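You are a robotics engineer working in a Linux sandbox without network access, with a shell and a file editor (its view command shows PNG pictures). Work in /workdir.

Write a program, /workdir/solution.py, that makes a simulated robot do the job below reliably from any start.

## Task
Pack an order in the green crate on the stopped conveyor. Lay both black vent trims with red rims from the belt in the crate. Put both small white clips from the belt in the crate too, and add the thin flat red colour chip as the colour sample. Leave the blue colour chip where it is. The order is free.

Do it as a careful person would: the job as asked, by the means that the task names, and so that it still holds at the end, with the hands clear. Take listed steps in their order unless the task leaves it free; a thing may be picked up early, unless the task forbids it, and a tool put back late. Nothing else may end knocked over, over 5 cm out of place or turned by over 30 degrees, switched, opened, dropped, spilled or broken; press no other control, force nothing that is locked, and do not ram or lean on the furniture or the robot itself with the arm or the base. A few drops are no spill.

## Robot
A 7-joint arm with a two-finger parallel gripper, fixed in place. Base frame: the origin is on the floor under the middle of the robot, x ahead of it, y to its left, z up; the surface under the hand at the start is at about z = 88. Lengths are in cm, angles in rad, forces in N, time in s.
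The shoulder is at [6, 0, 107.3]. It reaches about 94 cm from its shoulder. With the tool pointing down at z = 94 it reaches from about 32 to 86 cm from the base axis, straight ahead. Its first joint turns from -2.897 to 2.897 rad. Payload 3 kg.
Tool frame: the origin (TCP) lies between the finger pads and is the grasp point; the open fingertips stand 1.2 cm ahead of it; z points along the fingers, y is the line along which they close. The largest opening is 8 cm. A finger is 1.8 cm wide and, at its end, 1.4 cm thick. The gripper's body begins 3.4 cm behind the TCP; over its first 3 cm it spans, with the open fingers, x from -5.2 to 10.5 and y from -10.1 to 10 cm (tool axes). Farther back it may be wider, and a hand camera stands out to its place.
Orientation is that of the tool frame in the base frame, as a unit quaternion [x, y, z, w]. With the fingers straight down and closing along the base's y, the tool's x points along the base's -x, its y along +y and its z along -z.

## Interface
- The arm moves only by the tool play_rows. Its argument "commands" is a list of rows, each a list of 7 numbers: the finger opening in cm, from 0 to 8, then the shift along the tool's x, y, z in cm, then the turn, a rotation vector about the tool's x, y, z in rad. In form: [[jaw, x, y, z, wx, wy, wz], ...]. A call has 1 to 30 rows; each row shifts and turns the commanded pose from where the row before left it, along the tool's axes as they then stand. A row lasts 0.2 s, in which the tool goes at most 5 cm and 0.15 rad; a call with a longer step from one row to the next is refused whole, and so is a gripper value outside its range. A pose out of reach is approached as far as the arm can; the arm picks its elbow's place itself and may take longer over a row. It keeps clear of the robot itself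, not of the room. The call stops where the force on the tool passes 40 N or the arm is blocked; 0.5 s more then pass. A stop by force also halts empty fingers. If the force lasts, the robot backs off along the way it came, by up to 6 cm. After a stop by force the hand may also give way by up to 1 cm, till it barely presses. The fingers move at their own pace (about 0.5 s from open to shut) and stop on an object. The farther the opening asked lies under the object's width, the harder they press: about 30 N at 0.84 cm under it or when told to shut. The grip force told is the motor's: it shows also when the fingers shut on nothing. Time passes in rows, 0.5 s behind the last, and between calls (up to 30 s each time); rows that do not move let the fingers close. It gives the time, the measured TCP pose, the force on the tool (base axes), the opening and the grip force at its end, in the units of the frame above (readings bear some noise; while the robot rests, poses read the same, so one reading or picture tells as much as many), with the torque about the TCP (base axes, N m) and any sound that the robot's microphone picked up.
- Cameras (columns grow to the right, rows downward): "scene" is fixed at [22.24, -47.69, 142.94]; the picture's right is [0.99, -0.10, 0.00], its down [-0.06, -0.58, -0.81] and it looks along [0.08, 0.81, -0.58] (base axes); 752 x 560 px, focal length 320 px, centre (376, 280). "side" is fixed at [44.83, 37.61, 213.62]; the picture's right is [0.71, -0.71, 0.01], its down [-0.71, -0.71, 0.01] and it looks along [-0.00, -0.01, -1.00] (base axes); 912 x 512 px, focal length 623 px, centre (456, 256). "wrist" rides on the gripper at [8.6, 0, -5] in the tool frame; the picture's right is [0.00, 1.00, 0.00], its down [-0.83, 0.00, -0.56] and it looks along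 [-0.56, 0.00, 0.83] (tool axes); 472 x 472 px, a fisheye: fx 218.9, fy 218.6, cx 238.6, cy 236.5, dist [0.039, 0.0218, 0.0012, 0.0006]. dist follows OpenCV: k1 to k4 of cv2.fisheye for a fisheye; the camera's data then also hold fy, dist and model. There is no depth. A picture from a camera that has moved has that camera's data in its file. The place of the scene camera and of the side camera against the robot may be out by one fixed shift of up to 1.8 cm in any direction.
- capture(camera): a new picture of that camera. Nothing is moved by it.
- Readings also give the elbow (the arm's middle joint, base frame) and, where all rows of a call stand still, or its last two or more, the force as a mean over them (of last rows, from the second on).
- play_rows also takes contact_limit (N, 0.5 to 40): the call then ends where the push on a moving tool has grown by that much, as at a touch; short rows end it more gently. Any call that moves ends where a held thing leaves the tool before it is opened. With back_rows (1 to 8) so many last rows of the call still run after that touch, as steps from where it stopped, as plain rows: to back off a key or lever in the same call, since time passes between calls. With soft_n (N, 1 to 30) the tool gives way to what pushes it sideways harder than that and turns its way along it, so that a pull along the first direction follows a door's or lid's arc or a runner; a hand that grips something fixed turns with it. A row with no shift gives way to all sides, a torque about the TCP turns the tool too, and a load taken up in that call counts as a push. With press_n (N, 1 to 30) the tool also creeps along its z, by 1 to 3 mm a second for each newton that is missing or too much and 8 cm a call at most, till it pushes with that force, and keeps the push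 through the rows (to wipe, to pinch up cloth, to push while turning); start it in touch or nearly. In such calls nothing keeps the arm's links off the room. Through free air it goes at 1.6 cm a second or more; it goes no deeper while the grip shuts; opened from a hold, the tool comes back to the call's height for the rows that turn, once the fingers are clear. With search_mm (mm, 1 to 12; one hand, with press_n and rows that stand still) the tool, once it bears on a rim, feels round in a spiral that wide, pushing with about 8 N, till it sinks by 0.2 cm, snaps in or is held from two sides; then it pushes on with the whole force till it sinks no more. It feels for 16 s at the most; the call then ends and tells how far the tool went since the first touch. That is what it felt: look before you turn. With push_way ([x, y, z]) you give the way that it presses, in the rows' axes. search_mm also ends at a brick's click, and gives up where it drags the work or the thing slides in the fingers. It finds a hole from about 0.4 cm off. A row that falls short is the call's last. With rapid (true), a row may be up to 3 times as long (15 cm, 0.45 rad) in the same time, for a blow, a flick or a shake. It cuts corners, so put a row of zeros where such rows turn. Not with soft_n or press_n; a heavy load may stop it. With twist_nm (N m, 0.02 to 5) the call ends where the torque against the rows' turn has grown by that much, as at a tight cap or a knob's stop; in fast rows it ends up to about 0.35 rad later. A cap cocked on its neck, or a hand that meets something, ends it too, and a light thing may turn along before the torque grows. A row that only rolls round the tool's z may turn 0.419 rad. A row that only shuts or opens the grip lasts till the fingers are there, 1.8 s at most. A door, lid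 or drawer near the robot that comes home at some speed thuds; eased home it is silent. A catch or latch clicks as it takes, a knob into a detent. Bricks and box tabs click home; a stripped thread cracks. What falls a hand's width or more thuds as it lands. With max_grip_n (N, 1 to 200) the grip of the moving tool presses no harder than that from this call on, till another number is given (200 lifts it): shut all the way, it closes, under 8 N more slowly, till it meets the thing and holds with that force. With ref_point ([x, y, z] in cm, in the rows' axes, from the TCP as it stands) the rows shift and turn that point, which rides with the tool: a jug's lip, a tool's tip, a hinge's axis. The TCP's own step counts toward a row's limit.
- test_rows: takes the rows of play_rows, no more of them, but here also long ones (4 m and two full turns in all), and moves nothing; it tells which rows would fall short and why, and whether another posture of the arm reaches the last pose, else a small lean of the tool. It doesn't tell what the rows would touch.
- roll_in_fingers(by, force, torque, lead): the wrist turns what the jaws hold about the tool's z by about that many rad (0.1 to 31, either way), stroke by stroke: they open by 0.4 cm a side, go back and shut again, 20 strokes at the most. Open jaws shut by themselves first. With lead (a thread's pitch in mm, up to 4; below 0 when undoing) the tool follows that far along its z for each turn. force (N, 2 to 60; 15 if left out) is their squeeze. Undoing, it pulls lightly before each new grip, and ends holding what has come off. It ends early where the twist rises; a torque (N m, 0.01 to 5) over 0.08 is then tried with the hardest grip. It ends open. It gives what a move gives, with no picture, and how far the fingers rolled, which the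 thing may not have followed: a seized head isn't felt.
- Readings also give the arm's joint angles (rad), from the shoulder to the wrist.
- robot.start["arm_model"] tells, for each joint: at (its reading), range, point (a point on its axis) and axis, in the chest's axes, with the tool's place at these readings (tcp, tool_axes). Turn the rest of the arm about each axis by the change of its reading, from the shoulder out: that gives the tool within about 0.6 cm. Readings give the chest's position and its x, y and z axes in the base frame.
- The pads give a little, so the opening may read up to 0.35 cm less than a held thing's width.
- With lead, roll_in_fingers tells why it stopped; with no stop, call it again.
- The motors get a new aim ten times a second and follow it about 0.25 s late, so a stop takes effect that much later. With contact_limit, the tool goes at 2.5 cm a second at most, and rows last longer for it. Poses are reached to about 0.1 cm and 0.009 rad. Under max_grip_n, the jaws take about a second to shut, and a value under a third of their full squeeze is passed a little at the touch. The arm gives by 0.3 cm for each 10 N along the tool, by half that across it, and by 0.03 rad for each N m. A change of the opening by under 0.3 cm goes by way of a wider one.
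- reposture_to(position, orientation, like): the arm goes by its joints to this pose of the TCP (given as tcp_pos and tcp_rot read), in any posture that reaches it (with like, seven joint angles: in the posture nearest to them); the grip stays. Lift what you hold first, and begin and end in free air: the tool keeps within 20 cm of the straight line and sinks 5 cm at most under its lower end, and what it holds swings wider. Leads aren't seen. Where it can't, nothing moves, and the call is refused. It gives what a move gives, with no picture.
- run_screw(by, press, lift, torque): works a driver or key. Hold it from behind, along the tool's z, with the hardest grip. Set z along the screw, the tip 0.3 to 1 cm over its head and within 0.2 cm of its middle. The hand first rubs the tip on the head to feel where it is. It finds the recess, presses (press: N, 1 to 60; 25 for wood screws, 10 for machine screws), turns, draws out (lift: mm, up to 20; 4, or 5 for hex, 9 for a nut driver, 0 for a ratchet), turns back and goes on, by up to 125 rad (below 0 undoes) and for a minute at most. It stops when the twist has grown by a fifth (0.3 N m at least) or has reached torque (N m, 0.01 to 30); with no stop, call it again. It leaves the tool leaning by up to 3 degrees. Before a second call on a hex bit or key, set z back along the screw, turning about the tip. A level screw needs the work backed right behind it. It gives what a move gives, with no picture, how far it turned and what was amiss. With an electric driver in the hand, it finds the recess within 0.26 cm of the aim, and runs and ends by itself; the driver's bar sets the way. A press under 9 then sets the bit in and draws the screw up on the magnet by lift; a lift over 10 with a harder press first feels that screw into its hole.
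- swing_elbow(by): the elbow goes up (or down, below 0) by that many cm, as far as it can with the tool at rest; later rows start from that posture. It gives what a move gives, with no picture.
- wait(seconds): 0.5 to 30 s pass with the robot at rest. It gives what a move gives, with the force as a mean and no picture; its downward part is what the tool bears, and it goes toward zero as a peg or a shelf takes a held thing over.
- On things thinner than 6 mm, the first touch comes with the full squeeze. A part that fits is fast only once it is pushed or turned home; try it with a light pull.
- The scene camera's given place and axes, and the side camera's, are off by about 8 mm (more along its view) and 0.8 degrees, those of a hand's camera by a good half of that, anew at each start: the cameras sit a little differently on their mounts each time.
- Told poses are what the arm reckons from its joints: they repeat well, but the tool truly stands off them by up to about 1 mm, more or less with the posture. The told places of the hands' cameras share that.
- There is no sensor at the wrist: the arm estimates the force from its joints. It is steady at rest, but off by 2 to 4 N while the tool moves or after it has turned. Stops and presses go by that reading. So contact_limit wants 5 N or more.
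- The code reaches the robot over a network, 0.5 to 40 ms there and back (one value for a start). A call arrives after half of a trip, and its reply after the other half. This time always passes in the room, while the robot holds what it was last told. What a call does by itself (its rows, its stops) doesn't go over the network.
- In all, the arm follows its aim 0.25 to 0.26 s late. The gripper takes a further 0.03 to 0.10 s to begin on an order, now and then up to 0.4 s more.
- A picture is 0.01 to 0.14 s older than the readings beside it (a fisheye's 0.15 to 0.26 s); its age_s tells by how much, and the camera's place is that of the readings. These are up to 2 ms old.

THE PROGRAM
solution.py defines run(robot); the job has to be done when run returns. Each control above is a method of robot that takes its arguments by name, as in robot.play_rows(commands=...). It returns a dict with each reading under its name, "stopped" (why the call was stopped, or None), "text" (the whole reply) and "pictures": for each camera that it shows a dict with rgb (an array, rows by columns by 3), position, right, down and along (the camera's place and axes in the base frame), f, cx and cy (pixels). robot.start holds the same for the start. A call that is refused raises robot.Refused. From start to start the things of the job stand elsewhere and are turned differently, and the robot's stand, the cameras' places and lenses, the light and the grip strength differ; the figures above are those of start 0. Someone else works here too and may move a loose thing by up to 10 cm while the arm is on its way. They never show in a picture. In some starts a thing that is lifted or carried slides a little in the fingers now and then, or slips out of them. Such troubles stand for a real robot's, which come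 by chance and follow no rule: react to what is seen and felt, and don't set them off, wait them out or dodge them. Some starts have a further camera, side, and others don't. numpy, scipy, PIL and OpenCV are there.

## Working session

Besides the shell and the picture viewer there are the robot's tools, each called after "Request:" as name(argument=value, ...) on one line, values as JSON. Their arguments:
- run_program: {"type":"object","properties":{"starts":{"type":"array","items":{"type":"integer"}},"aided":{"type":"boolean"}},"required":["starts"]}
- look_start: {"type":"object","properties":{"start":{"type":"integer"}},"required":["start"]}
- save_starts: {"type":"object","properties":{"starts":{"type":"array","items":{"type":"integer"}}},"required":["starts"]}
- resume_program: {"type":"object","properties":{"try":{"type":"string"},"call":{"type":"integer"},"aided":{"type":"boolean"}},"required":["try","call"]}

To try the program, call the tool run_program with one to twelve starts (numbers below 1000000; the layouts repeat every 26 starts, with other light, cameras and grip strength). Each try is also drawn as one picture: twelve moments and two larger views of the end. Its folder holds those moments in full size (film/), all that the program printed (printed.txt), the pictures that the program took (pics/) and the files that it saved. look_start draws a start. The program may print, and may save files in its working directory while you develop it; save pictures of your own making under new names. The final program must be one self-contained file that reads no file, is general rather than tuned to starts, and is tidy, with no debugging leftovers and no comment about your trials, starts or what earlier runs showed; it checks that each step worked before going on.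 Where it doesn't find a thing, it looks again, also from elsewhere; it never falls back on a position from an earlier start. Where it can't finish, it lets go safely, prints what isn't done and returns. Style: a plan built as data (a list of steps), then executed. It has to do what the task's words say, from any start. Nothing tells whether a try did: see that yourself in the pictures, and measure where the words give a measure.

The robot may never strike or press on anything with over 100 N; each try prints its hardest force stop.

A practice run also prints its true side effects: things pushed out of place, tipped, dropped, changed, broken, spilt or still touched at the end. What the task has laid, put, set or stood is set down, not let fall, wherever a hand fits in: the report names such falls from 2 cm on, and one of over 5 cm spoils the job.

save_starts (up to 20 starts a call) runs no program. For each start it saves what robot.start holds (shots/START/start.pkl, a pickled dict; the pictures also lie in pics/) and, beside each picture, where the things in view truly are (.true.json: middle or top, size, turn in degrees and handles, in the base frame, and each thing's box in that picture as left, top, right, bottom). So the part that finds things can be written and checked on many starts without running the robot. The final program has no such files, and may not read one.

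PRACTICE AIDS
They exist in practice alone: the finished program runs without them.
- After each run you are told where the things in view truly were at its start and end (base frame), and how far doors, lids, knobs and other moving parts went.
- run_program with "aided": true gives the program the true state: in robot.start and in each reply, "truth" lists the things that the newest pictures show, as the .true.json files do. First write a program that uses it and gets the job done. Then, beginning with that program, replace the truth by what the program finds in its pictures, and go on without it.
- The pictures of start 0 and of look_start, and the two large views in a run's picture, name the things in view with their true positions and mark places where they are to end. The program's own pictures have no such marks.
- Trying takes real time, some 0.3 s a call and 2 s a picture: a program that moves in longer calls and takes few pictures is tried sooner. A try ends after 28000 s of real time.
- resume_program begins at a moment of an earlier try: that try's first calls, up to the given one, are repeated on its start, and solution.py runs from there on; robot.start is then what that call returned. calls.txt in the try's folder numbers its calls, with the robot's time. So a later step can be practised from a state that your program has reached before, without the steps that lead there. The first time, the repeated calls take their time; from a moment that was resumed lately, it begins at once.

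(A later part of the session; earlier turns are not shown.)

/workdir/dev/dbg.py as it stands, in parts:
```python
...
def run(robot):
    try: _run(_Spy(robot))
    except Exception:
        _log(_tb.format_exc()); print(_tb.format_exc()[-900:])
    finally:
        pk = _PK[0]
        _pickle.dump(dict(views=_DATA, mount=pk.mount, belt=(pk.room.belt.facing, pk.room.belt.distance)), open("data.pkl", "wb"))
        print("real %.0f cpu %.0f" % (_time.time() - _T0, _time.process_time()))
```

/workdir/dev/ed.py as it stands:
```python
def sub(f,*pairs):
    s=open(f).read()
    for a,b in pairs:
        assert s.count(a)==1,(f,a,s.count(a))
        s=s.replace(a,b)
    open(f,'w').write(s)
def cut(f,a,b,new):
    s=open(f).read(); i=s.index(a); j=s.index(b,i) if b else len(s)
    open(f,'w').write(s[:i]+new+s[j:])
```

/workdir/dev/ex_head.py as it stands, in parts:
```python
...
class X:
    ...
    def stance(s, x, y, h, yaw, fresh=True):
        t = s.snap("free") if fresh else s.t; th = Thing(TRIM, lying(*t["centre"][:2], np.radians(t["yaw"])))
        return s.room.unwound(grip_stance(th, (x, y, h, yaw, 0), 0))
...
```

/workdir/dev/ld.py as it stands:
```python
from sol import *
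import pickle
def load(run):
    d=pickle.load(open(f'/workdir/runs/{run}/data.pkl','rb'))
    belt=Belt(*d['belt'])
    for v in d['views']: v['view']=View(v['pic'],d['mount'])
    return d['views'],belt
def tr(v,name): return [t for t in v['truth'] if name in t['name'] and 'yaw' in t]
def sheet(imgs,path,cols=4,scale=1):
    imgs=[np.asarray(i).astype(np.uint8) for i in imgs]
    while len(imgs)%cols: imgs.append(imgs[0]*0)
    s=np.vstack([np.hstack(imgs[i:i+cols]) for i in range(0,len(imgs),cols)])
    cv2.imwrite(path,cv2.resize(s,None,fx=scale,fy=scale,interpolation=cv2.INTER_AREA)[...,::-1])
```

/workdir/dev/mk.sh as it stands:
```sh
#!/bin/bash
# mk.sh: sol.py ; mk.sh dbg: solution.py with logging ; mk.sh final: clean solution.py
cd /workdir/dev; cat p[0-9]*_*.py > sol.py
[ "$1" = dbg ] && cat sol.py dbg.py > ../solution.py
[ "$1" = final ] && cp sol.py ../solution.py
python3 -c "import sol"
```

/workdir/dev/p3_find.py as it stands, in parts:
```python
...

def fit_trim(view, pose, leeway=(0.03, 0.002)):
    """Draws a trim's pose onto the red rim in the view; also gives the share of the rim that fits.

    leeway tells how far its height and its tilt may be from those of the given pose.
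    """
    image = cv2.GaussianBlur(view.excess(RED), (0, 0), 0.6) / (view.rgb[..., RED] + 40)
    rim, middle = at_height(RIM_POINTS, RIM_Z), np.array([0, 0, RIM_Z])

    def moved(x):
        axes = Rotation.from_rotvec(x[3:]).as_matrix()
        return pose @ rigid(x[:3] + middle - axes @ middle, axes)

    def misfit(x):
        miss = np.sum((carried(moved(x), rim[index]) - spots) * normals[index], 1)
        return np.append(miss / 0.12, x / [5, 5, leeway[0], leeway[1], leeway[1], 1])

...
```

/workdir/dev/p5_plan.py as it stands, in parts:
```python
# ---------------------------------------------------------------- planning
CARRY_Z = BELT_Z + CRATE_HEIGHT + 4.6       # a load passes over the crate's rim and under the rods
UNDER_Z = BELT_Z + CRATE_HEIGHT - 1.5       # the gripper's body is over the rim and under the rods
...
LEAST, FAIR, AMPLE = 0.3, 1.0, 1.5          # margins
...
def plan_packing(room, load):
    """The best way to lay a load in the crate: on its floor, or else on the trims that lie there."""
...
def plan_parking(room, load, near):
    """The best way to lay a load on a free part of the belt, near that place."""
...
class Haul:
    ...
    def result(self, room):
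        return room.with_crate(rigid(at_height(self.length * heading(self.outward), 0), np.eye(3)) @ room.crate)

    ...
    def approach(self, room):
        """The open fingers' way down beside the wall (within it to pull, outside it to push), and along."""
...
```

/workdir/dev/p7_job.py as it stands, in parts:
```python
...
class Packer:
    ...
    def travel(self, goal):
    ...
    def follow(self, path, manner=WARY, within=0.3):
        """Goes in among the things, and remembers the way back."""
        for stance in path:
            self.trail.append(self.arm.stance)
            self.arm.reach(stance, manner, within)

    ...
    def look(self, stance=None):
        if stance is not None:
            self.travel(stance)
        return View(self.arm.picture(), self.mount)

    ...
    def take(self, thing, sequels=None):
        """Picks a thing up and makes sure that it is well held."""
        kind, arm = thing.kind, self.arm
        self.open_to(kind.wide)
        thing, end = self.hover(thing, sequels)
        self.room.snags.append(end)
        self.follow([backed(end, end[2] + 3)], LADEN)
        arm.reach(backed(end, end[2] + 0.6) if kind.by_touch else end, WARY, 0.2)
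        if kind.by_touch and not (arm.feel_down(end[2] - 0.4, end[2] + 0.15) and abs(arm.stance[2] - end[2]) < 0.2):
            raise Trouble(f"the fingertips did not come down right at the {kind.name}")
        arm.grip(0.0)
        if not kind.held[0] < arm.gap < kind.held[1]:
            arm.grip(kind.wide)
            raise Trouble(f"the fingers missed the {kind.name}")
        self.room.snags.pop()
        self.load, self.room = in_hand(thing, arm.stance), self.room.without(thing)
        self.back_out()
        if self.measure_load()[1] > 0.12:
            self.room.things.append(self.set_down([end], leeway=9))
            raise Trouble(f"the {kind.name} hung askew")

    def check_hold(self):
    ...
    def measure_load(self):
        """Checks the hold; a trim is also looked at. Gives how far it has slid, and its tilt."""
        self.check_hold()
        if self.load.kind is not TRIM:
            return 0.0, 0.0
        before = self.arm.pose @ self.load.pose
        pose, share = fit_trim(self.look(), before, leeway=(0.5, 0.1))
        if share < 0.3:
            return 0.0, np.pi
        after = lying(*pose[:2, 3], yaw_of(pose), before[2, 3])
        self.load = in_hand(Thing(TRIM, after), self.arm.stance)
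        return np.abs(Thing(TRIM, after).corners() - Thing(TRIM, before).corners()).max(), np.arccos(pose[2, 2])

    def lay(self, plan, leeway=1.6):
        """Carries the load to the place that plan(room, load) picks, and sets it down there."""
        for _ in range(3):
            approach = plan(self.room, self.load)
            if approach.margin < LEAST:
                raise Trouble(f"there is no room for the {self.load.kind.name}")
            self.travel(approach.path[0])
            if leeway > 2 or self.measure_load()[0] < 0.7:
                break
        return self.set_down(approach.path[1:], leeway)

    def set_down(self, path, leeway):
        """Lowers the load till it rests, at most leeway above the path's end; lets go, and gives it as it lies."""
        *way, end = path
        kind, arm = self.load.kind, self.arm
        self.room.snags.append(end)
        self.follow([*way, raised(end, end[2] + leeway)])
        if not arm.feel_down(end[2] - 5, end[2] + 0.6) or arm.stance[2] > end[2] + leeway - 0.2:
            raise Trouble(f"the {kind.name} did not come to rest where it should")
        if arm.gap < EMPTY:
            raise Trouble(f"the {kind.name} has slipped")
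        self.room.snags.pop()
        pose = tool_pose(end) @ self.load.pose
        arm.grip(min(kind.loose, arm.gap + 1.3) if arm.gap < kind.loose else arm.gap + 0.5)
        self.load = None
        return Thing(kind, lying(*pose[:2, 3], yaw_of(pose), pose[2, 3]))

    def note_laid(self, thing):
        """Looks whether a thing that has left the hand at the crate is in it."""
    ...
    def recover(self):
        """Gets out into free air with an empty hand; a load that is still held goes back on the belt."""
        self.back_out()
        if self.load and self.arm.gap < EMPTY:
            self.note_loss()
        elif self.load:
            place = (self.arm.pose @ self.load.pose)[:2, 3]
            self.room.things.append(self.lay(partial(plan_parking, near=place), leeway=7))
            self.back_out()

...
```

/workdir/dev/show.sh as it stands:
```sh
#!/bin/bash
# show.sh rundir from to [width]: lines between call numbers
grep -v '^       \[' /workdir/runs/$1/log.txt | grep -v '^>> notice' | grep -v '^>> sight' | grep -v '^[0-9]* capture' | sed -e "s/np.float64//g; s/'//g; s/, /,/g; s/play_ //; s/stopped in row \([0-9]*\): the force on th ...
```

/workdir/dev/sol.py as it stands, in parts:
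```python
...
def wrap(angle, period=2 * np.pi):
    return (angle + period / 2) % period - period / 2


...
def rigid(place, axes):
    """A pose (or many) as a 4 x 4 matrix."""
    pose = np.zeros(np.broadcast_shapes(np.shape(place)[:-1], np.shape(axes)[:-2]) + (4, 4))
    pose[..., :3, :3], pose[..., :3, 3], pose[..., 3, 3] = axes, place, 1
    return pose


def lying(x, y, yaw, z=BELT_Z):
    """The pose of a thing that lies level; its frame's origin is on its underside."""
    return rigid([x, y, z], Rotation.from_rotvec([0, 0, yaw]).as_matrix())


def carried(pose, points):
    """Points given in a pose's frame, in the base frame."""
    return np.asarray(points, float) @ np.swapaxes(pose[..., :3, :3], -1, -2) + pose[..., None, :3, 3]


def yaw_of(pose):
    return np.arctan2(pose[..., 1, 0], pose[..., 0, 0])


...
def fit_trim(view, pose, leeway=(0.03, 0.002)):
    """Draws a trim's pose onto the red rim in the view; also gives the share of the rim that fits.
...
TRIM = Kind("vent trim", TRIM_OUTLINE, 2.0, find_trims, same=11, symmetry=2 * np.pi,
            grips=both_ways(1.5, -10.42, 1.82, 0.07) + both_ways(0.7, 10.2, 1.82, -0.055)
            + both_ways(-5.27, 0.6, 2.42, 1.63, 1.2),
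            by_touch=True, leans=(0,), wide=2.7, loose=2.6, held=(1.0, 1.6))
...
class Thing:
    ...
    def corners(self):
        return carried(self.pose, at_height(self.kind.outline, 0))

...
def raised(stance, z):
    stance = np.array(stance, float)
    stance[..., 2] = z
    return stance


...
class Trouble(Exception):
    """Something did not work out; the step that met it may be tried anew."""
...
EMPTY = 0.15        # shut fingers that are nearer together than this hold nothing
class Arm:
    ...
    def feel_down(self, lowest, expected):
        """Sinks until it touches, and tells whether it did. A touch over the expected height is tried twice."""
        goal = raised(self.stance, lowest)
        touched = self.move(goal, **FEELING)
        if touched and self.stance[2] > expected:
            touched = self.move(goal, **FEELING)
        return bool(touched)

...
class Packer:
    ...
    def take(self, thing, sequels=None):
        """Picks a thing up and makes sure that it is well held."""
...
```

Request:
run_program(starts=[112,110,121,107,123,79], aided=true)

```text
start 112: the program ran to its end; ended at 183 s after 72 calls; force stops 0; side effects: good crate was pushed out of place; picture: runs/014_start112/film.png
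truly, at the start (base frame, cm): white trim clip middle [35.2, 36.9, 89.1], turned -55.0 degrees; green crate middle [88.4, 4.4, 94.0], turned 51.0 degrees; white trim clip middle [13.6, 70.4, 89.1], turned -61.0 degrees; red colour chip middle [50.0, 54.9, 88.1], turned -146.0 degrees; red-rimmed vent trim middle [33.1, 60.0, 89.0], turned -48.0 degrees; good crate top [88.4, 4.4, 88.4], turned 51.0 degrees; red-rimmed vent trim middle [59.4, 27.5, 89.0], turned -21.0 degrees
truly, at the end (base frame, cm): white trim clip middle [35.2, 36.9, 89.1], turned -55.0 degrees; green crate middle [74.5, 15.4, 94.0], turned 50.0 degrees; white trim clip middle [13.6, 70.4, 89.1], turned -61.0 degrees; red colour chip middle [50.0, 54.9, 88.1], turned -146.0 degrees; red-rimmed vent trim middle [33.1, 60.0, 89.0], turned -48.0 degrees; good crate top [74.5, 15.4, 88.4], turned 50.0 degrees; red-rimmed vent trim middle [72.1, 13.0, 89.4], turned -38.0 degrees
", "spot_in_crate"): _log("   ->", np.round(r, 2))
                                                                ~~~~~~~~^^^^^^
    return _wrapfunc(a, 'round', decimals=decimals, out=out)
    return _wrapit(obj, method, *args, **kwds)
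    result = getattr(arr, method)(*args, **kwds)
numpy._core._exceptions._UFuncOutputCastingError: Cannot cast ufunc 'multiply' output from dtype('float64') to dtype('bool') with casting rule 'same_kind'

real 335 cpu 46

start 110: the program ran to its end; ended at 171 s after 69 calls; force stops 0; side effects: good crate was pushed out of place; picture: runs/014_start110/film.png
truly, at the start (base frame, cm): white trim clip middle [41.2, 2.7, 89.1], turned 78.0 degrees; green crate middle [43.4, -58.2, 94.0], turned -124.0 degrees; white trim clip middle [41.3, 35.1, 89.1], turned 28.0 degrees; red colour chip middle [34.8, 7.1, 88.1], turned 21.0 degrees; red-rimmed vent trim middle [40.9, 22.8, 89.0], turned -93.0 degrees; good crate top [43.4, -58.2, 88.4], turned -124.0 degrees; red-rimmed vent trim middle [34.0, -13.8, 89.0], turned -109.0 degrees
truly, at the end (base frame, cm): white trim clip middle [41.2, 2.7, 89.1], turned 78.0 degrees; green crate middle [51.3, -46.9, 94.0], turned -123.0 degrees; white trim clip middle [41.3, 35.1, 89.1], turned 28.0 degrees; red colour chip middle [34.8, 7.1, 88.1], turned 21.0 degrees; red-rimmed vent trim middle [40.9, 22.8, 89.0], turned -93.0 degrees; good crate top [51.3, -46.9, 88.4], turned -123.0 degrees; red-rimmed vent trim middle [49.2, -50.1, 89.4], turned -27.0 degrees
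truly, parts that move: conveyor ramp dial turns from 0 (shut) to 270 (open) degrees: 100 at the start, 100 to 100 on the way, 100 at the end; conveyor speed dial turns from 0 (shut) to 270 (open) degrees: 135 at the start, 135 to 135 on the way, 135 at the end
", "spot_in_crate"): _log("   ->", np.round(r, 2))
                                                                ~~~~~~~~^^^^^^
    return _wrapfunc(a, 'round', decimals=decimals, out=out)
    return _wrapit(obj, method, *args, **kwds)
    result = getattr(arr, method)(*args, **kwds)
numpy._core._exceptions._UFuncOutputCastingError: Cannot cast ufunc 'multiply' output from dtype('float64') to dtype('bool') with casting rule 'same_kind'

real 317 cpu 52

start 121: the program ran to its end; ended at 204 s after 80 calls; force stops 0; side effects: good crate was pushed out of place; picture: runs/014_start121/film.png
truly, at the start (base frame, cm): white trim clip middle [58.5, 6.7, 89.1], turned -131.0 degrees; green crate middle [64.1, -49.7, 94.0], turned -101.0 degrees; white trim clip middle [67.1, 50.6, 89.1], turned -124.0 degrees; red colour chip middle [70.8, 11.1, 88.1], turned 2.0 degrees; red-rimmed vent trim middle [60.8, 25.6, 89.0], turned -93.0 degrees; good crate top [64.1, -49.7, 88.4], turned -101.0 degrees; red-rimmed vent trim middle [59.5, -10.9, 89.0], turned -117.0 degrees
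truly, at the end (base frame, cm): white trim clip middle [58.5, 6.7, 89.1], turned -131.0 degrees; green crate middle [66.2, -39.1, 94.0], turned -101.0 degrees; white trim clip middle [67.1, 50.6, 89.1], turned -124.0 degrees; red colour chip middle [70.8, 11.1, 88.1], turned 2.0 degrees; red-rimmed vent trim middle [60.8, 25.6, 89.0], turned -93.0 degrees; good crate top [66.2, -39.1, 88.4], turned -101.0 degrees; red-rimmed vent trim middle [65.2, -42.8, 89.4], turned -8.0 degrees
draw the crate clear of the rods: the fingers missed the vent trim
", "spot_in_crate"): _log("   ->", np.round(r, 2))
                                                                ~~~~~~~~^^^^^^
    return _wrapfunc(a, 'round', decimals=decimals, out=out)
    return _wrapit(obj, method, *args, **kwds)
    result = getattr(arr, method)(*args, **kwds)
numpy._core._exceptions._UFuncOutputCastingError: Cannot cast ufunc 'multiply' output from dtype('float64') to dtype('bool') with casting rule 'same_kind'

real 365 cpu 63

start 107: the program ran to its end; ended at 108 s after 42 calls; force stops 0; side effects: none; picture: runs/014_start107/film.png
truly, at the start (base frame, cm): white trim clip middle [60.2, 25.3, 89.1], turned -148.0 degrees; green crate middle [68.2, -14.3, 94.0], turned 180.0 degrees; white trim clip middle [53.0, 57.6, 89.1], turned -90.0 degrees; red colour chip middle [80.6, 43.8, 88.1], turned -36.0 degrees; red-rimmed vent trim middle [59.4, 42.9, 89.0], turned 104.0 degrees; good crate top [68.2, -14.3, 88.4], turned 180.0 degrees; red-rimmed vent trim middle [64.0, 12.4, 89.0], turned -90.0 degrees
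truly, at the end (base frame, cm): white trim clip middle [60.2, 25.3, 89.1], turned -148.0 degrees; green crate middle [68.2, -14.3, 94.0], turned 180.0 degrees; white trim clip middle [53.0, 57.6, 89.1], turned -90.0 degrees; red colour chip middle [80.6, 43.8, 88.1], turned -36.0 degrees; red-rimmed vent trim middle [59.4, 42.9, 89.0], turned 104.0 degrees; good crate top [68.2, -14.3, 88.4], turned 180.0 degrees; red-rimmed vent trim middle [71.8, -14.7, 89.4], turned 92.0 degrees
truly, parts that move: conveyor ramp dial turns from 0 (shut) to 270 (open) degrees: 100 at the start, 100 to 100 on the way, 100 at the end; conveyor speed dial turns from 0 (shut) to 270 (open) degrees: 135 at the start, 135 to 135 on the way, 135 at the end; conveyor power switch turns from -12 (shut) to 12 (open) degrees: -12 at the start, -12 to -12 on the way, -12 at the end
", "spot_in_crate"): _log("   ->", np.round(r, 2))
                                                                ~~~~~~~~^^^^^^
    return _wrapfunc(a, 'round', decimals=decimals, out=out)
    return _wrapit(obj, method, *args, **kwds)
    result = getattr(arr, method)(*args, **kwds)
numpy._core._exceptions._UFuncOutputCastingError: Cannot cast ufunc 'multiply' output from dtype('float64') to dtype('bool') with casting rule 'same_kind'

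real 209 cpu 35

start 123: the program ran to its end; ended at 118 s after 47 calls; force stops 0; side effects: none; picture: runs/014_start123/film.png
truly, at the start (base frame, cm): white trim clip middle [33.8, 33.2, 89.1], turned 89.0 degrees; green crate middle [74.7, 1.8, 94.0], turned -3.0 degrees; white trim clip middle [6.6, 50.8, 89.1], turned -137.0 degrees; red colour chip middle [38.1, 38.8, 88.1], turned 154.0 degrees; red-rimmed vent trim middle [29.5, 56.4, 89.0], turned -18.0 degrees; good crate top [74.7, 1.8, 88.4], turned -3.0 degrees; red-rimmed vent trim middle [48.0, 28.4, 89.0], turned -45.0 degrees
truly, at the end (base frame, cm): white trim clip middle [33.8, 33.2, 89.1], turned 89.0 degrees; green crate middle [74.7, 1.8, 94.0], turned -3.0 degrees; white trim clip middle [6.6, 50.8, 89.1], turned -137.0 degrees; red colour chip middle [38.1, 38.8, 88.1], turned 154.0 degrees; red-rimmed vent trim middle [29.5, 56.4, 89.0], turned -18.0 degrees; good crate top [74.7, 1.8, 88.4], turned -3.0 degrees; red-rimmed vent trim middle [78.8, 2.4, 89.4], turned 85.0 degrees
", "spot_in_crate"): _log("   ->", np.round(r, 2))
                                                                ~~~~~~~~^^^^^^
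    return _wrapfunc(a, 'round', decimals=decimals, out=out)
    return _wrapit(obj, method, *args, **kwds)
    result = getattr(arr, method)(*args, **kwds)
numpy._core._exceptions._UFuncOutputCastingError: Cannot cast ufunc 'multiply' output from dtype('float64') to dtype('bool') with casting rule 'same_kind'

real 223 cpu 46

start 79: the program ran to its end; ended at 103 s after 41 calls; force stops 0; side effects: none; picture: runs/014_start79/film.png
truly, at the start (base frame, cm): white trim clip middle [55.3, 28.3, 89.1], turned 5.0 degrees; green crate middle [62.2, -36.3, 94.0], turned -137.0 degrees; white trim clip middle [48.0, 54.6, 89.1], turned -90.0 degrees; red colour chip middle [63.3, 24.8, 88.1], turned 70.0 degrees; red-rimmed vent trim middle [56.6, 40.6, 89.0], turned 83.0 degrees; good crate top [62.2, -36.3, 88.4], turned -137.0 degrees; red-rimmed vent trim middle [59.0, 9.4, 89.0], turned -90.0 degrees
truly, at the end (base frame, cm): white trim clip middle [55.3, 28.3, 89.1], turned 5.0 degrees; green crate middle [62.2, -36.3, 94.0], turned -137.0 degrees; white trim clip middle [48.0, 54.6, 89.1], turned -90.0 degrees; red colour chip middle [63.3, 24.8, 88.1], turned 70.0 degrees; red-rimmed vent trim middle [56.6, 40.6, 89.0], turned 83.0 degrees; good crate top [62.2, -36.3, 88.4], turned -137.0 degrees; red-rimmed vent trim middle [59.6, -39.0, 89.4], turned -49.0 degrees
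truly, parts that move: conveyor speed dial turns from 0 (shut) to 270 (open) degrees: 135 at the start, 135 to 135 on the way, 135 at the end; conveyor ramp dial turns from 0 (shut) to 270 (open) degrees: 100 at the start, 100 to 100 on the way, 100 at the end
", "spot_in_crate"): _log("   ->", np.round(r, 2))
                                                                ~~~~~~~~^^^^^^
    return _wrapfunc(a, 'round', decimals=decimals, out=out)
    return _wrapit(obj, method, *args, **kwds)
    result = getattr(arr, method)(*args, **kwds)
numpy._core._exceptions._UFuncOutputCastingError: Cannot cast ufunc 'multiply' output from dtype('float64') to dtype('bool') with casting rule 'same_kind'

real 194 cpu 36
```

```bash
cd /workdir/dev; sed -i 's/np.round(r, 2))/np.round(np.array(r, float), 2))/; s/print(_tb.format_exc()\[-900:\])/print(_tb.format_exc()[-250:])/' dbg.py; ./mk.sh dbg; ./show.sh 014_start121 22 80 | cut -c1-130; grep capture ../runs/014_start121/log.txt | sed -n '12,16p' | cut -c1-330
```

```text
22 4  t44 [59.09,-45.64,124.99] F [-0.4,1.6,2.7] gap 8.0 0.1   
   crate [ 63.98 -49.74] 79.1
   things [(vent ,59.63,-10.69,-117.9),(vent ,60.92,25.62,-93.5),(red c,70.88,11.1,1.4),(blue ,64.11,45.09,90.0),(white,58.52,6.79
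   belt Belt(facing=(0.004363323129985824),distance=(61.0)) rods [-46.99] mount [ 0.06  0.13  0.37 -0.   -0.    0.  ]
>> draw_crate_out 0
>> take vent trim[ 59.63 -10.69]
24 2  t74 [59.09,-45.63,124.95] F [0.3,0.1,2.0] gap 2.67 0.1   
25 18  t78 [49.75,-7.15,104.58] F [-1.5,2.1,-1.7] gap 2.67 0.1   
   things [(vent ,59.53,-10.87,-117.0),(vent ,60.92,25.62,-93.5),(red c,70.88,11.1,1.4),(blue ,64.11,45.09,90.0),(white,58.54,6.89
27 1  t80 [49.63,-7.45,104.61] F [0.0,1.0,-0.2] gap 2.67 0.1   
28 7  t82 [49.55,-7.47,92.87] F [-1.4,1.1,-1.7] gap 2.67 0.1   
29 5 9 t83 [49.6,-7.44,90.37] F [1.0,1.7,1.3] gap 2.67 0.0   
30 7 5.5 t85 [49.56,-7.4,89.87] F [0.1,-2.1,0.2] gap 2.67 0.1 TOUCH5
31 2  t86 [49.56,-7.4,89.86] F [0.0,-1.8,0.2] gap 0.0 22.4   
32 2  t87 [49.56,-7.4,89.87] F [-0.5,-1.3,0.7] gap 2.7 0.1   
!! trouble take the fingers missed the vent trim
33 8  t89 [49.55,-7.42,104.67] F [-0.9,-3.1,-1.7] gap 2.7 0.0   
>> draw_crate_out 1
>> take vent trim[ 59.53 -10.87]
34 2  t100 [49.56,-7.42,104.63] F [0.3,-3.3,-2.1] gap 2.7 0.1   
35 27  t106 [49.6,-7.42,104.64] F [0.8,-1.6,2.6] gap 2.7 0.1   
36 swing 0  t106 [49.6,-7.46,104.66] F [0.7,-1.9,2.3] gap 2.7 0.1   
   things [(vent ,64.21,-8.64,-116.3),(vent ,60.92,25.62,-93.5),(red c,70.88,11.1,1.4),(blue ,64.11,45.09,90.0),(white,58.54,6.89,
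38 27  t114 [54.2,-5.32,104.62] F [-0.4,-0.8,-0.3] gap 2.7 0.1   
   things [(vent ,64.37,-8.54,-115.9),(vent ,60.92,25.62,-93.5),(red c,70.88,11.1,1.4),(blue ,64.11,45.09,90.0),(white,58.61,6.84,
40 1  t116 [54.34,-5.4,104.63] F [-0.5,-1.9,0.3] gap 2.7 0.1   
41 7  t118 [54.36,-5.34,92.74] F [-0.2,-1.3,-0.6] gap 2.7 0.1   
42 5 9 t119 [54.38,-5.34,90.5] F [-1.3,-0.2,1.1] gap 2.7 0.1   
43 8 5.5 t121 [54.41,-5.4,89.85] F [0.8,0.2,-1.2] gap 2.7 0.1 TOUCH8
44 2  t122 [54.38,-5.38,89.85] F [1.3,-1.1,-1.2] gap 1.28 29.0   
45 15  t126 [54.46,-5.39,104.7] F [2.0,-1.0,-5.6] gap 1.28 29.4   
>> measure_load cpu54
   -> [0.28 0.05]
>> lay cpu54
47 7  t128 [48.97,-6.73,104.56] F [1.6,-0.6,-5.5] gap 1.28 29.1   
>> measure_load cpu54
   -> [0.47 0.02]
>> set_down 1.6
49 27 9 t134 [48.99,-6.7,91.56] F [-0.7,1.7,-2.1] gap 1.28 29.4   
50 24 5.5 t138 [49.04,-6.71,89.89] F [0.5,-1.3,-2.5] gap 1.28 29.8 TOUCH15
51 2  t139 [49.05,-6.72,89.9] F [0.4,-0.5,-0.4] gap 2.58 0.0   
52 8  t141 [48.93,-6.64,104.5] F [0.8,-1.4,0.4] gap 2.58 0.0   
53 17  t145 [67.95,-18.42,125.12] F [1.3,-0.7,1.2] gap 2.58 0.2   
   things [(vent ,59.58,-5.89,-94.2),(vent ,60.92,25.62,-93.5),(red c,70.86,11.2,1.1),(blue ,64.11,45.09,90.0),(white,58.49,6.76,0
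>> slide_crate Haul(outward=(1.380839176479252),length=(11.281719954326022))
55 2  t148 [67.95,-18.42,125.09] F [2.6,-1.0,0.6] gap 8.0 0.0   
56 14  t151 [67.22,-33.27,104.53] F [1.1,-1.6,1.4] gap 8.0 0.0   
57 12 9 t154 [67.16,-33.25,98.91] F [0.1,0.4,3.7] gap 8.0 0.1   
58 25 28 t160 [69.43,-21.55,99.15] F [-1.0,-7.8,1.5] gap 8.0 0.0   
>> look_at_crate cpu56
59 3  t161 [69.35,-22.02,98.93] F [0.7,-0.1,-3.3] gap 8.0 0.0   
60 5  t162 [69.28,-22.23,104.64] F [1.0,-1.2,-2.3] gap 8.0 0.1   
61 12  t165 [62.78,-36.82,125.01] F [0.1,-0.6,-4.0] gap 8.0 0.1   
   crate [ 66.12 -39.17] 78.5
>> pack vent trim 2 0
>> take vent trim[59.58 -5.89]
63 2  t169 [62.78,-36.8,125.04] F [0.8,0.3,-4.2] gap 2.7 0.1   
64 12  t172 [69.66,-7.31,104.62] F [0.1,-0.5,-0.7] gap 2.7 0.2   
   things [(vent ,59.61,-6.02,-93.7),(vent ,60.92,25.62,-93.5),(red c,70.86,11.2,1.1),(blue ,64.11,45.09,90.0),(white,58.53,6.63,0
66 1  t174 [69.8,-7.41,104.5] F [-0.2,0.6,-1.2] gap 2.7 0.0   
67 7  t176 [69.75,-7.36,92.86] F [-0.2,-1.6,-2.1] gap 2.7 0.2   
68 5 9 t178 [69.8,-7.35,90.42] F [0.5,0.7,1.7] gap 2.7 0.0   
69 8 5.5 t180 [69.83,-7.35,89.89] F [-1.0,0.2,-0.6] gap 2.73 0.4 TOUCH8
70 2  t181 [69.83,-7.35,89.9] F [-1.6,-0.7,-0.2] gap 1.28 29.0   
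71 15  t185 [69.84,-7.49,104.38] F [0.6,-0.3,-5.9] gap 1.28 29.1   
>> measure_load cpu60
   -> [0.1  0.03]
>> lay cpu60
73 21  t190 [67.35,-32.69,104.55] F [0.0,2.2,-5.9] gap 1.28 29.7   
>> measure_load cpu61
   -> [0.54 0.08]
>> set_down 1.6
75 26 9 t196 [67.33,-32.71,91.8] F [-0.5,-1.0,-3.9] gap 1.28 29.2   
76 24 5.5 t199 [67.44,-32.69,90.3] F [2.0,-1.0,-2.4] gap 1.28 29.4 TOUCH14
77 2  t200 [67.44,-32.7,90.3] F [0.5,-0.7,0.1] gap 2.58 0.1   
>> look_at_crate cpu61
78 8  t202 [67.32,-32.69,104.64] F [-0.2,-0.1,-0.3] gap 2.58 0.1   
79 7  t204 [62.78,-36.94,124.88] F [1.2,-0.5,2.6] gap 2.58 0.1   
   crate [ 66.02 -39.1 ] 78.4
>> spot_in_crate vent trim[ 65.55 -42.65]
Traceback (most recent call last):
  File "solution.py",line 1476,in run
    try: _run(_Spy(robot))
         ~~~~^^^^^^^^^^^^^
  File "solution.py",line 1428,in run
    if not perform(packer,step):
           ~~~~~~~^^^^^^^^^^^^^^
  File "solution.py",line 1418,in perform
    step.action(packer,*step.arguments,attempt)
    ~~~~~~~~~~~^^^^^^^^^^^^^^^^^^^^^^^^^^^^^^^^^^
  File "solution.py",line 1460,in g
    try: r = f(self,*a,**k)
             ~^^^^^^^^^^^^^^^
  File "solution.py",line 1352,in pack
    self.note_laid(self.lay(plan_packing))
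    ~~~~~~~~~~~~~~^^^^^^^^^^^^^^^^^^^^^^^^
  File "solution.py",line 1238,in note_laid
    self.spot_in_crate(thing,view)
    ~~~~~~~~~~~~~~~~~~^^^^^^^^^^^^^
  File "solution.py",line 1467,in g
    if name in ("measure_load","spot_in_crate"): _log("   ->",np.round(r,2))
                                                                ~~~~~~~~^^^^^^
numpy._core._exceptions._UFuncOutputCastingError: Cannot cast ufunc multiply output from dtype(float64) to dtype(bool) with castin

26 capture 11 [('clip', [58.5, 6.7, 89.1], -131.0, 0), ('crate', [64.1, -49.7, 94.0], -101.0, 0), ('clip', [67.1, 50.6, 89.1], -124.0, 0), ('chip', [70.8, 11.1, 88.1], 2.0, 0), ('trim', [60.8, 25.6, 89.0], -93.0, 0), ('trim', [59.5, -10.9, 89.0], -117.0, 0)]
37 capture 12 [('clip', [58.5, 6.7, 89.1], -131.0, 0), ('crate', [64.1, -49.7, 94.0], -101.0, 0), ('clip', [67.1, 50.6, 89.1], -124.0, 0), ('chip', [70.8, 11.1, 88.1], 2.0, 0), ('trim', [60.8, 25.6, 89.0], -93.0, 0), ('trim', [64.2, -8.6, 89.0], -115.0, 0)]
39 capture 13 [('clip', [58.5, 6.7, 89.1], -131.0, 0), ('crate', [64.1, -49.7, 94.0], -101.0, 0), ('clip', [67.1, 50.6, 89.1], -124.0, 0), ('chip', [70.8, 11.1, 88.1], 2.0, 0), ('trim', [60.8, 25.6, 89.0], -93.0, 0), ('trim', [64.2, -8.6, 89.0], -115.0, 0)]
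46 capture 14 [('clip', [58.5, 6.7, 89.1], -131.0, 0), ('crate', [64.1, -49.7, 94.0], -101.0, 0), ('clip', [67.1, 50.6, 89.1], -124.0, 0), ('chip', [70.8, 11.1, 88.1], 2.0, 0), ('trim', [60.8, 25.6, 89.0], -93.0, 0), ('trim', [64.4, -8.8, 103.7], -116.0, 1)]
48 capture 15 [('clip', [58.5, 6.7, 89.1], -131.0, 0), ('crate', [64.1, -49.7, 94.0], -101.0, 0), ('clip', [67.1, 50.6, 89.1], -124.0, 0), ('chip', [70.8, 11.1, 88.1], 2.0, 0), ('trim', [60.8, 25.6, 89.0], -93.0, 0), ('trim', [59.4, -6.1, 103.6], -94.0, 1)]
```

```bash
cd /workdir/dev; cat > t_hand.py <<'E'
import sys,glob,os
from ld import *
np.set_printoptions(precision=2,suppress=True,linewidth=200)
for r in sorted(sum([glob.glob('../runs/%s*'%a) for a in sys.argv[1:]],[])):
    V,b=load(os.path.basename(r)); out=[]
    for v in V:
        if v['step']!='measure_load' or not v['truth']: continue
        t=max(tr(v,'vent'),key=lambda t:t['centre'][2]); P=lying(*t['centre'][:2],np.radians(t['yaw']),v['p'][2]-1.85)
        p,sh=fit_trim(v['view'],P,(0.5,0.1)); c=carried(p,[(0,0,1)])[0]
        out.append('%d:%.0f sh%.2f %s %.1f'%(t['tilt'],np.degrees(np.arccos(p[2,2])),sh,((c-t['centre'])@P[:3,:3]).round(1),np.degrees(wrap(yaw_of(p)-yaw_of(P)))))
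    print(r[-8:],' | '.join(out))
E
python3 t_hand.py 014
```

```text
start107 1:1 sh0.55 [ 0.1 -0.  -0.2] -0.7 | 2:2 sh0.51 [0.1 0.2 0.2] -0.1
start110 1:1 sh0.45 [ 0.1  0.1 -0.1] -0.5 | 0:0 sh0.49 [ 0.2  0.2 -0.1] 1.3 | 1:0 sh0.49 [ 0.2  0.1 -0.1] 0.2 | 1:0 sh0.51 [ 0.1  0.1 -0.2] 0.6
start112 1:0 sh0.64 [0.1 0.1 0.1] -0.6 | 5:5 sh0.60 [1.7 0.1 0.6] -1.4 | 5:6 sh0.58 [2.3 0.1 0.8] -1.7 | 1:1 sh0.55 [ 0.2  0.  -0.1] 0.4 | 2:2 sh0.60 [ 0.2  0.2 -0. ] 0.4
start121 1:2 sh0.62 [-0.4 -0.   0.1] -0.2 | 1:1 sh0.64 [0.4 0.1 0.2] -0.8 | 0:2 sh0.51 [ 0.1  0.1 -0.1] 0.5 | 1:5 sh0.53 [ 0.4  0.1 -0.4] 1.5
start123 1:0 sh0.47 [ 0.1 -0.   0. ] 0.5 | 1:1 sh0.53 [-0.1  0.2 -0. ] 1.4
_start79 1:2 sh0.40 [-0.9  0.1 -0.3] 1.3 | 1:4 sh0.38 [-1.3  0.1 -0. ] 1.9
```

```bash
cd /workdir/dev; python3 - <<'E'
from ed import *
cut('p3_find.py',"def fit_trim(","    image = cv2.GaussianBlur(view.excess",'''def fit_trim(view, pose, leeway=(5, 0.03, 0.002)):
    """Draws a trim's pose onto the red rim in the view; also gives the share of the rim that fits.

    leeway tells how far its place, its height and its tilt may be from those of the given pose.
    """
''')
sub('p3_find.py',("x / [5, 5, leeway[0], leeway[1], leeway[1], 1]","x / np.take([*leeway, leeway[0] / 10], [0, 0, 1, 2, 2, 3])"))
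sub('t_hand.py',("(0.5,0.1)","(0.1,1,0.1)"),("        out.append(","        L=np.linalg.inv(rigid(v['p'],Rotation.from_quat(v['rot']).as_matrix()))@[*t['centre'],1]\n        out.append(str(L[:3].round(1)))\n        out.append("))
E
./mk.sh; python3 t_hand.py 014; ./show.sh 014_start112 23 48 | grep -v things | cut -c1-100
```

```text
start107 [  0.2 -10.3   1. ] | 1:2 sh0.56 [-0.  -0.  -0.1] -0.1 | [  0.3 -10.3   1.2] | 2:1 sh0.49 [0.  0.2 0.2] -0.1
start110 [  0.2 -10.3   1. ] | 1:1 sh0.45 [ 0.   0.1 -0. ] -0.2 | [  0.2 -10.4   1. ] | 0:1 sh0.49 [ 0.   0.2 -0. ] 0.5 | [  0.3 -10.3   1. ] | 1:1 sh0.47 [0.  0.1 0. ] -0.0 | [  0.3 -10.4   1. ] | 1:1 sh0.49 [ 0.   0.  -0.1] 0.0
start112 [ -0.6 -10.5   0.9] | 1:1 sh0.64 [-0.   0.1  0. ] -0.1 | [ -0.6 -10.4   2.3] | 5:5 sh0.67 [-0.  -0.  -0.1] -0.1 | [ -0.6 -10.4   2.2] | 5:5 sh0.65 [ 0.  -0.  -0.1] -0.2 | [  0.4 -10.3   0.9] | 1:1 sh0.47 [0.1 0.  0.3] 0.2 | [  0.4 -10.3   1.5] | 2:2 sh0.56 [0.  0.2 0. ] 0.1
start121 [ -0.5 -10.5   1. ] | 1:3 sh0.62 [ 0.  -0.   0.2] -0.2 | [ -0.6 -10.4   0.9] | 1:1 sh0.64 [0.  0.1 0. ] -0.1 | [  0.2 -10.3   1. ] | 0:2 sh0.49 [ 0.   0.1 -0.1] 0.2 | [  0.3 -10.3   1. ] | 1:3 sh0.49 [ 0.   0.1 -0.2] 0.4
start123 [  0.3 -10.3   1. ] | 1:1 sh0.49 [ 0. -0.  0.] 0.1 | [  0.2 -10.3   1. ] | 1:0 sh0.55 [-0.   0.2 -0.2] 0.4
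_start79 [-0.4 10.3  0.9] | 1:6 sh0.38 [-0.   0.  -0.6] -0.3 | [-0.4 10.3  1. ] | 1:3 sh0.38 [0.  0.1 0.3] 0.2
23 2  t67 [76.86,3.66,125.07] F [1.3,-0.6,2.1] gap 2.66 0.0   
24 15  t72 [65.57,27.61,104.57] F [0.3,-0.9,1.1] gap 2.66 0.0   
25 13  t75 [56.97,17.2,104.64] F [0.5,-2.0,2.1] gap 2.66 0.0   
27 1  t77 [56.88,17.25,104.57] F [-0.9,-2.0,4.3] gap 2.66 0.0   
28 7  t79 [56.85,17.29,92.87] F [-0.6,-1.4,3.6] gap 2.66 0.1   
29 5 9 t80 [56.85,17.28,90.38] F [2.1,-1.4,0.1] gap 2.66 0.0   
30 7 5.5 t82 [56.84,17.29,89.83] F [-0.7,1.2,0.9] gap 2.66 0.0 TOUCH6
31 2  t83 [56.84,17.31,89.83] F [-4.3,-0.9,7.7] gap 1.28 27.0   
32 15  t87 [57.0,17.18,104.53] F [-1.3,1.1,-5.3] gap 1.28 26.6   
>> measure_load cpu37
   -> [0.48 0.01]
>> lay cpu37
34 25  t92 [58.68,29.14,104.53] F [-0.2,0.2,-5.4] gap 1.31 26.7   
35 25  t98 [60.58,40.97,104.62] F [-2.4,2.6,-4.6] gap 1.34 26.6   
>> measure_load cpu37
   -> [1.74 0.11]
37 3  t100 [61.93,39.53,104.64] F [-2.5,3.5,-7.0] gap 1.34 27.2   
>> measure_load cpu37
   -> [0.61 0.12]
>> set_down 1.6
39 27 9 t106 [61.9,39.58,91.35] F [1.4,-0.4,-1.2] gap 1.31 27.6   
40 24 5.5 t108 [61.84,39.51,90.31] F [-0.6,1.6,0.6] gap 1.28 26.5 TOUCH11
41 2  t109 [61.84,39.5,90.31] F [0.1,0.9,-1.5] gap 2.59 0.0   
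42 8  t112 [61.87,39.54,104.59] F [-0.3,-0.3,-3.9] gap 2.59 0.0   
43 12  t114 [61.23,29.55,125.11] F [0.6,-1.4,-0.9] gap 2.59 0.1   
>> slide_crate Haul(outward=(2.45475024607849),length=(17.737589147558634))
45 2  t118 [61.24,29.55,125.08] F [0.3,-0.5,-0.1] gap 8.0 0.1   
46 16  t121 [77.61,13.93,104.61] F [0.4,-0.8,-0.7] gap 8.0 0.0   
47 11 9 t124 [79.65,12.07,100.02] F [-0.5,0.0,1.5] gap 8.0 0.0   
48 19 28 t128 [72.75,17.61,100.54] F [8.2,-6.9,7.2] gap 8.0 0.0   
```

```bash
cd /workdir/dev; python3 - <<'E'
from ed import *
cut('p7_job.py',"        if self.measure_load()[1] > 0.12:","    def set_down(",'''        self.check_hold()
        if kind is TRIM and self.sag() > 3.2:
            self.room.things.append(self.set_down([end], leeway=9))
            raise Trouble(f"the {kind.name} hung askew")

    def check_hold(self):
        if not self.load.kind.held[0] < self.arm.gap < self.load.kind.held[1]:
            raise Trouble(f"the {self.load.kind.name} has slipped")

    def sag(self):
        """By how much the held trim is seen to hang lower than it would if it were level."""
        level = self.arm.pose @ self.load.pose
        pose, share = fit_trim(self.look(), level, leeway=(0.15, 1.0, 0.1))
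        return level[2, 3] - Thing(TRIM, pose).corners()[:, 2].min() if share > 0.25 else np.inf

    def lay(self, approach, leeway=1.6):
        """Carries the load to its place and sets it down there."""
        if approach.margin < LEAST:
            raise Trouble(f"there is no room for the {self.load.kind.name}")
        self.travel(approach.path[0])
        return self.set_down(approach.path[1:], leeway)

''')
sub('p7_job.py',("self.lay(partial(plan_parking, near=place), leeway=7)","self.lay(plan_parking(self.room, self.load, place), leeway=7)"),
('''            self.room.things.append(
                self.lay(lambda room, load: plan_parking(haul.result(room), load, blocker.place)))
''','''            parked = self.lay(plan_parking(haul.result(self.room), self.load, blocker.place))
            self.room.things.append(parked)
'''),("self.note_laid(self.lay(plan_packing))","self.note_laid(self.lay(plan_packing(self.room, self.load)))"),
('''        self.room.snags.append(end)
        self.follow([*way, raised(end, end[2] + leeway)])
        if not arm.feel_down(end[2] - 5, end[2] + 0.6) or arm.stance[2] > end[2] + leeway - 0.2:
            raise Trouble(f"the {kind.name} did not come to rest where it should")
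        if arm.gap < EMPTY:
            raise Trouble(f"the {kind.name} has slipped")
''','''        self.room.snags.append(end)
        self.follow([*way, raised(end, end[2] + leeway)])
        rests = arm.gap > EMPTY and arm.feel_down(end[2] - 5, end[2] + 0.6)
        if arm.gap < EMPTY:
            raise Trouble(f"the {kind.name} has slipped")
        if not rests or arm.stance[2] > end[2] + leeway - 0.2:
            raise Trouble(f"the {kind.name} did not come to rest where it should")
'''))
sub('p5_plan.py',("CRATE_HEIGHT + 4.6 ","CRATE_HEIGHT + 6.0 "))
sub('dbg.py',('"measure_load"','"sag"'))
sub('t_hand.py',("'measure_load'","'sag'"))
E
./mk.sh dbg; OMP_NUM_THREADS=1 python3 t_plan.py | cut -c1-200 | grep -E 'haul|D|r[0-9X]|NONE'
```

```text
L2 d=6  (1s) |2.0 1.5z106 |2.0 1.5z106 |2.0 1.4z106 |2.0 0.8z106 |2.0 1.0D^z106
L4 d=2 PARK vent m1.6 [-1.2  5.8] haul 9.6 m6.1 L0.0 back m9.8 L0.0 (3s) |2.0 1.5z106 |2.0 1.6z106 |2.0 1.0z106 |2.0 1.3z106 |2.0 1.0D^z106
L6 d=-2 PARK vent m4.1 [2.5 1.2] haul 13.9 m3.1 L0.0 back m2.6 L0.0 (7s) |2.0 1.5z106 |2.0 1.6z106 |2.0 1.0z106 |2.0 1.1z106 |1.3 1.0D^z106
L8 d=-8 PARK vent m3.8 [-0.2  8.2] haul 17.9 m1.0 L-0.55 back m2.1 L0.0 (3s) |2.0 1.5z106 |2.0 1.6z106 |2.0 1.0Dz106 |2.0 2.3^z106 |2.0 2.1^z106
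L9 d=8  (1s) |2.0 1.5z106 |2.0 1.6z106 |2.0 1.3z106 |1.8 0.8z106 |2.0 1.0D^z106
L10 d=-2 haul 11.7 m4.9 L0.0 back m4.4 L0.0 (6s) |2.0 1.5z106 |2.0 1.6z106 |1.9 1.0z106 |2.0 1.1z106 |2.0 1.0D^z106
L11 d=23  (1s) |2.0 1.5z106 |2.0 1.6z106 |2.0 1.0z106 |2.0 0.9Dz106 |2.0 3.5^z106
L12 d=-3 haul 12.8 m4.8 L0.0 back m4.3 L0.0 (6s) |2.0 1.5z106 |2.0 1.6z106 |2.0 1.0z106 |2.0 1.3z106 |2.0 1.2^z106
L15 d=-5 PARK vent m2.0 [-1.   7.2] haul 15.9 m1.8 L0.0 back m6.3 L0.0 (4s) |2.0 1.5z106 |2.0 1.6z106 |1.9 1.0z106 |2.0 1.3z106 |2.0 1.1D^z106
L17 d=-3 PARK vent m1.7 [-0.2  7.6] haul 13.4 m4.2 L0.0 back m3.8 L0.0 (5s) |2.0 1.5z106 |2.0 1.6z106 |2.0 1.5z106 |2.0L-0.20 0.8z106 |2.0 1.1D^z106
L18 d=2 haul 8.9 m6.7 L0.0 back m6.9 L0.0 (7s) |2.0 1.5z106 |2.0 1.6z106 |2.0 1.0z106 |2.0 1.3z106 |2.0 1.0D^z106
L19 d=5  (5s) |2.0 1.6Dz106 |2.0 1.7Dz106 |1.8 1.3z106 |2.0 0.8z106 |2.0 1.1D^z106
L20 d=-6 PARK vent m1.8 [8.2 4.5] haul 16.0 m3.9 L0.0 back m5.8 L0.0 (6s) |2.0 1.5z106 |2.0 1.6z106 |1.9 1.1z106 |2.0 1.5z106 |2.0 1.3^z106
L22 d=-1 haul 12.0 m5.2 L0.0 back m8.6 L0.0 (8s) |2.0 1.5z106 |2.0 1.6z106 |2.0 1.0z106 |2.0 1.5z106 |2.0 1.1D^z106
```

Request:
run_program(starts=[112,79], aided=true)

```text
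start 112: the program ran to its end; ended at 599 s after 290 calls; force stops 0; side effects: none; picture: runs/015_start112/film.png
truly, at the start (base frame, cm): white trim clip middle [35.2, 36.9, 89.1], turned -55.0 degrees; green crate middle [88.4, 4.4, 94.0], turned 51.0 degrees; white trim clip middle [13.6, 70.4, 89.1], turned -61.0 degrees; red colour chip middle [50.0, 54.9, 88.1], turned -146.0 degrees; red-rimmed vent trim middle [33.1, 60.0, 89.0], turned -48.0 degrees; good crate top [88.4, 4.4, 88.4], turned 51.0 degrees; red-rimmed vent trim middle [59.4, 27.5, 89.0], turned -21.0 degrees
truly, at the end (base frame, cm): white trim clip middle [94.2, 12.6, 89.5], turned 170.0 degrees; green crate middle [87.6, 3.3, 94.0], turned 47.0 degrees; white trim clip middle [83.6, 0.1, 92.4], turned 107.0 degrees; red colour chip middle [84.6, 0.4, 93.1], turned -130.0 degrees; red-rimmed vent trim middle [84.9, 0.9, 91.4], turned 136.0 degrees; good crate top [87.6, 3.3, 88.4], turned 47.0 degrees; red-rimmed vent trim middle [85.0, 1.0, 89.4], turned -37.0 degrees
add the red chip: the red chip has slipped
see the whole order in the crate: the white clip is not seen in the crate
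see the whole order in the crate: the white clip is not seen in the crate
see the whole order in the crate: the white clip is not seen in the crate
Not done: see the whole order in the crate
real 1240 cpu 112

start 79: the program ran to its end; ended at 500 s after 239 calls; force stops 0; side effects: none; picture: runs/015_start79/film.png
truly, at the start (base frame, cm): white trim clip middle [55.3, 28.3, 89.1], turned 5.0 degrees; green crate middle [62.2, -36.3, 94.0], turned -137.0 degrees; white trim clip middle [48.0, 54.6, 89.1], turned -90.0 degrees; red colour chip middle [63.3, 24.8, 88.1], turned 70.0 degrees; red-rimmed vent trim middle [56.6, 40.6, 89.0], turned 83.0 degrees; good crate top [62.2, -36.3, 88.4], turned -137.0 degrees; red-rimmed vent trim middle [59.0, 9.4, 89.0], turned -90.0 degrees
truly, at the end (base frame, cm): white trim clip middle [71.5, -29.5, 89.5], turned -133.0 degrees; green crate middle [62.2, -36.3, 94.0], turned -137.0 degrees; white trim clip middle [69.8, -25.8, 89.5], turned 111.0 degrees; red colour chip middle [58.6, -38.6, 92.1], turned 43.0 degrees; red-rimmed vent trim middle [58.9, -38.6, 91.4], turned 133.0 degrees; good crate top [62.2, -36.3, 88.4], turned -137.0 degrees; red-rimmed vent trim middle [59.2, -38.7, 89.4], turned -45.0 degrees
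truly, parts that move: conveyor speed dial turns from 0 (shut) to 270 (open) degrees: 135 at the start, 135 to 135 on the way, 135 at the end; conveyor ramp dial turns from 0 (shut) to 270 (open) degrees: 100 at the start, 100 to 100 on the way, 100 at the end
lay both vent trims in the crate: the arm was stopped (stopped in row 5: the force on the tool changed by as much as was asked)
lay both vent trims in the crate: the arm was stopped (stopped in row 8: the held thing left the tool)
lay both vent trims in the crate: the arm was stopped (stopped in row 16: the held thing left the tool)
put both clips in the crate: the arm was stopped (stopped in row 11: the held thing left the tool)
see the whole order in the crate: the red chip is not seen in the crate
see the whole order in the crate: the red chip is not seen in the crate
see the whole order in the crate: the red chip is not seen in the crate
Not done: see the whole order in the crate
real 999 cpu 88
```

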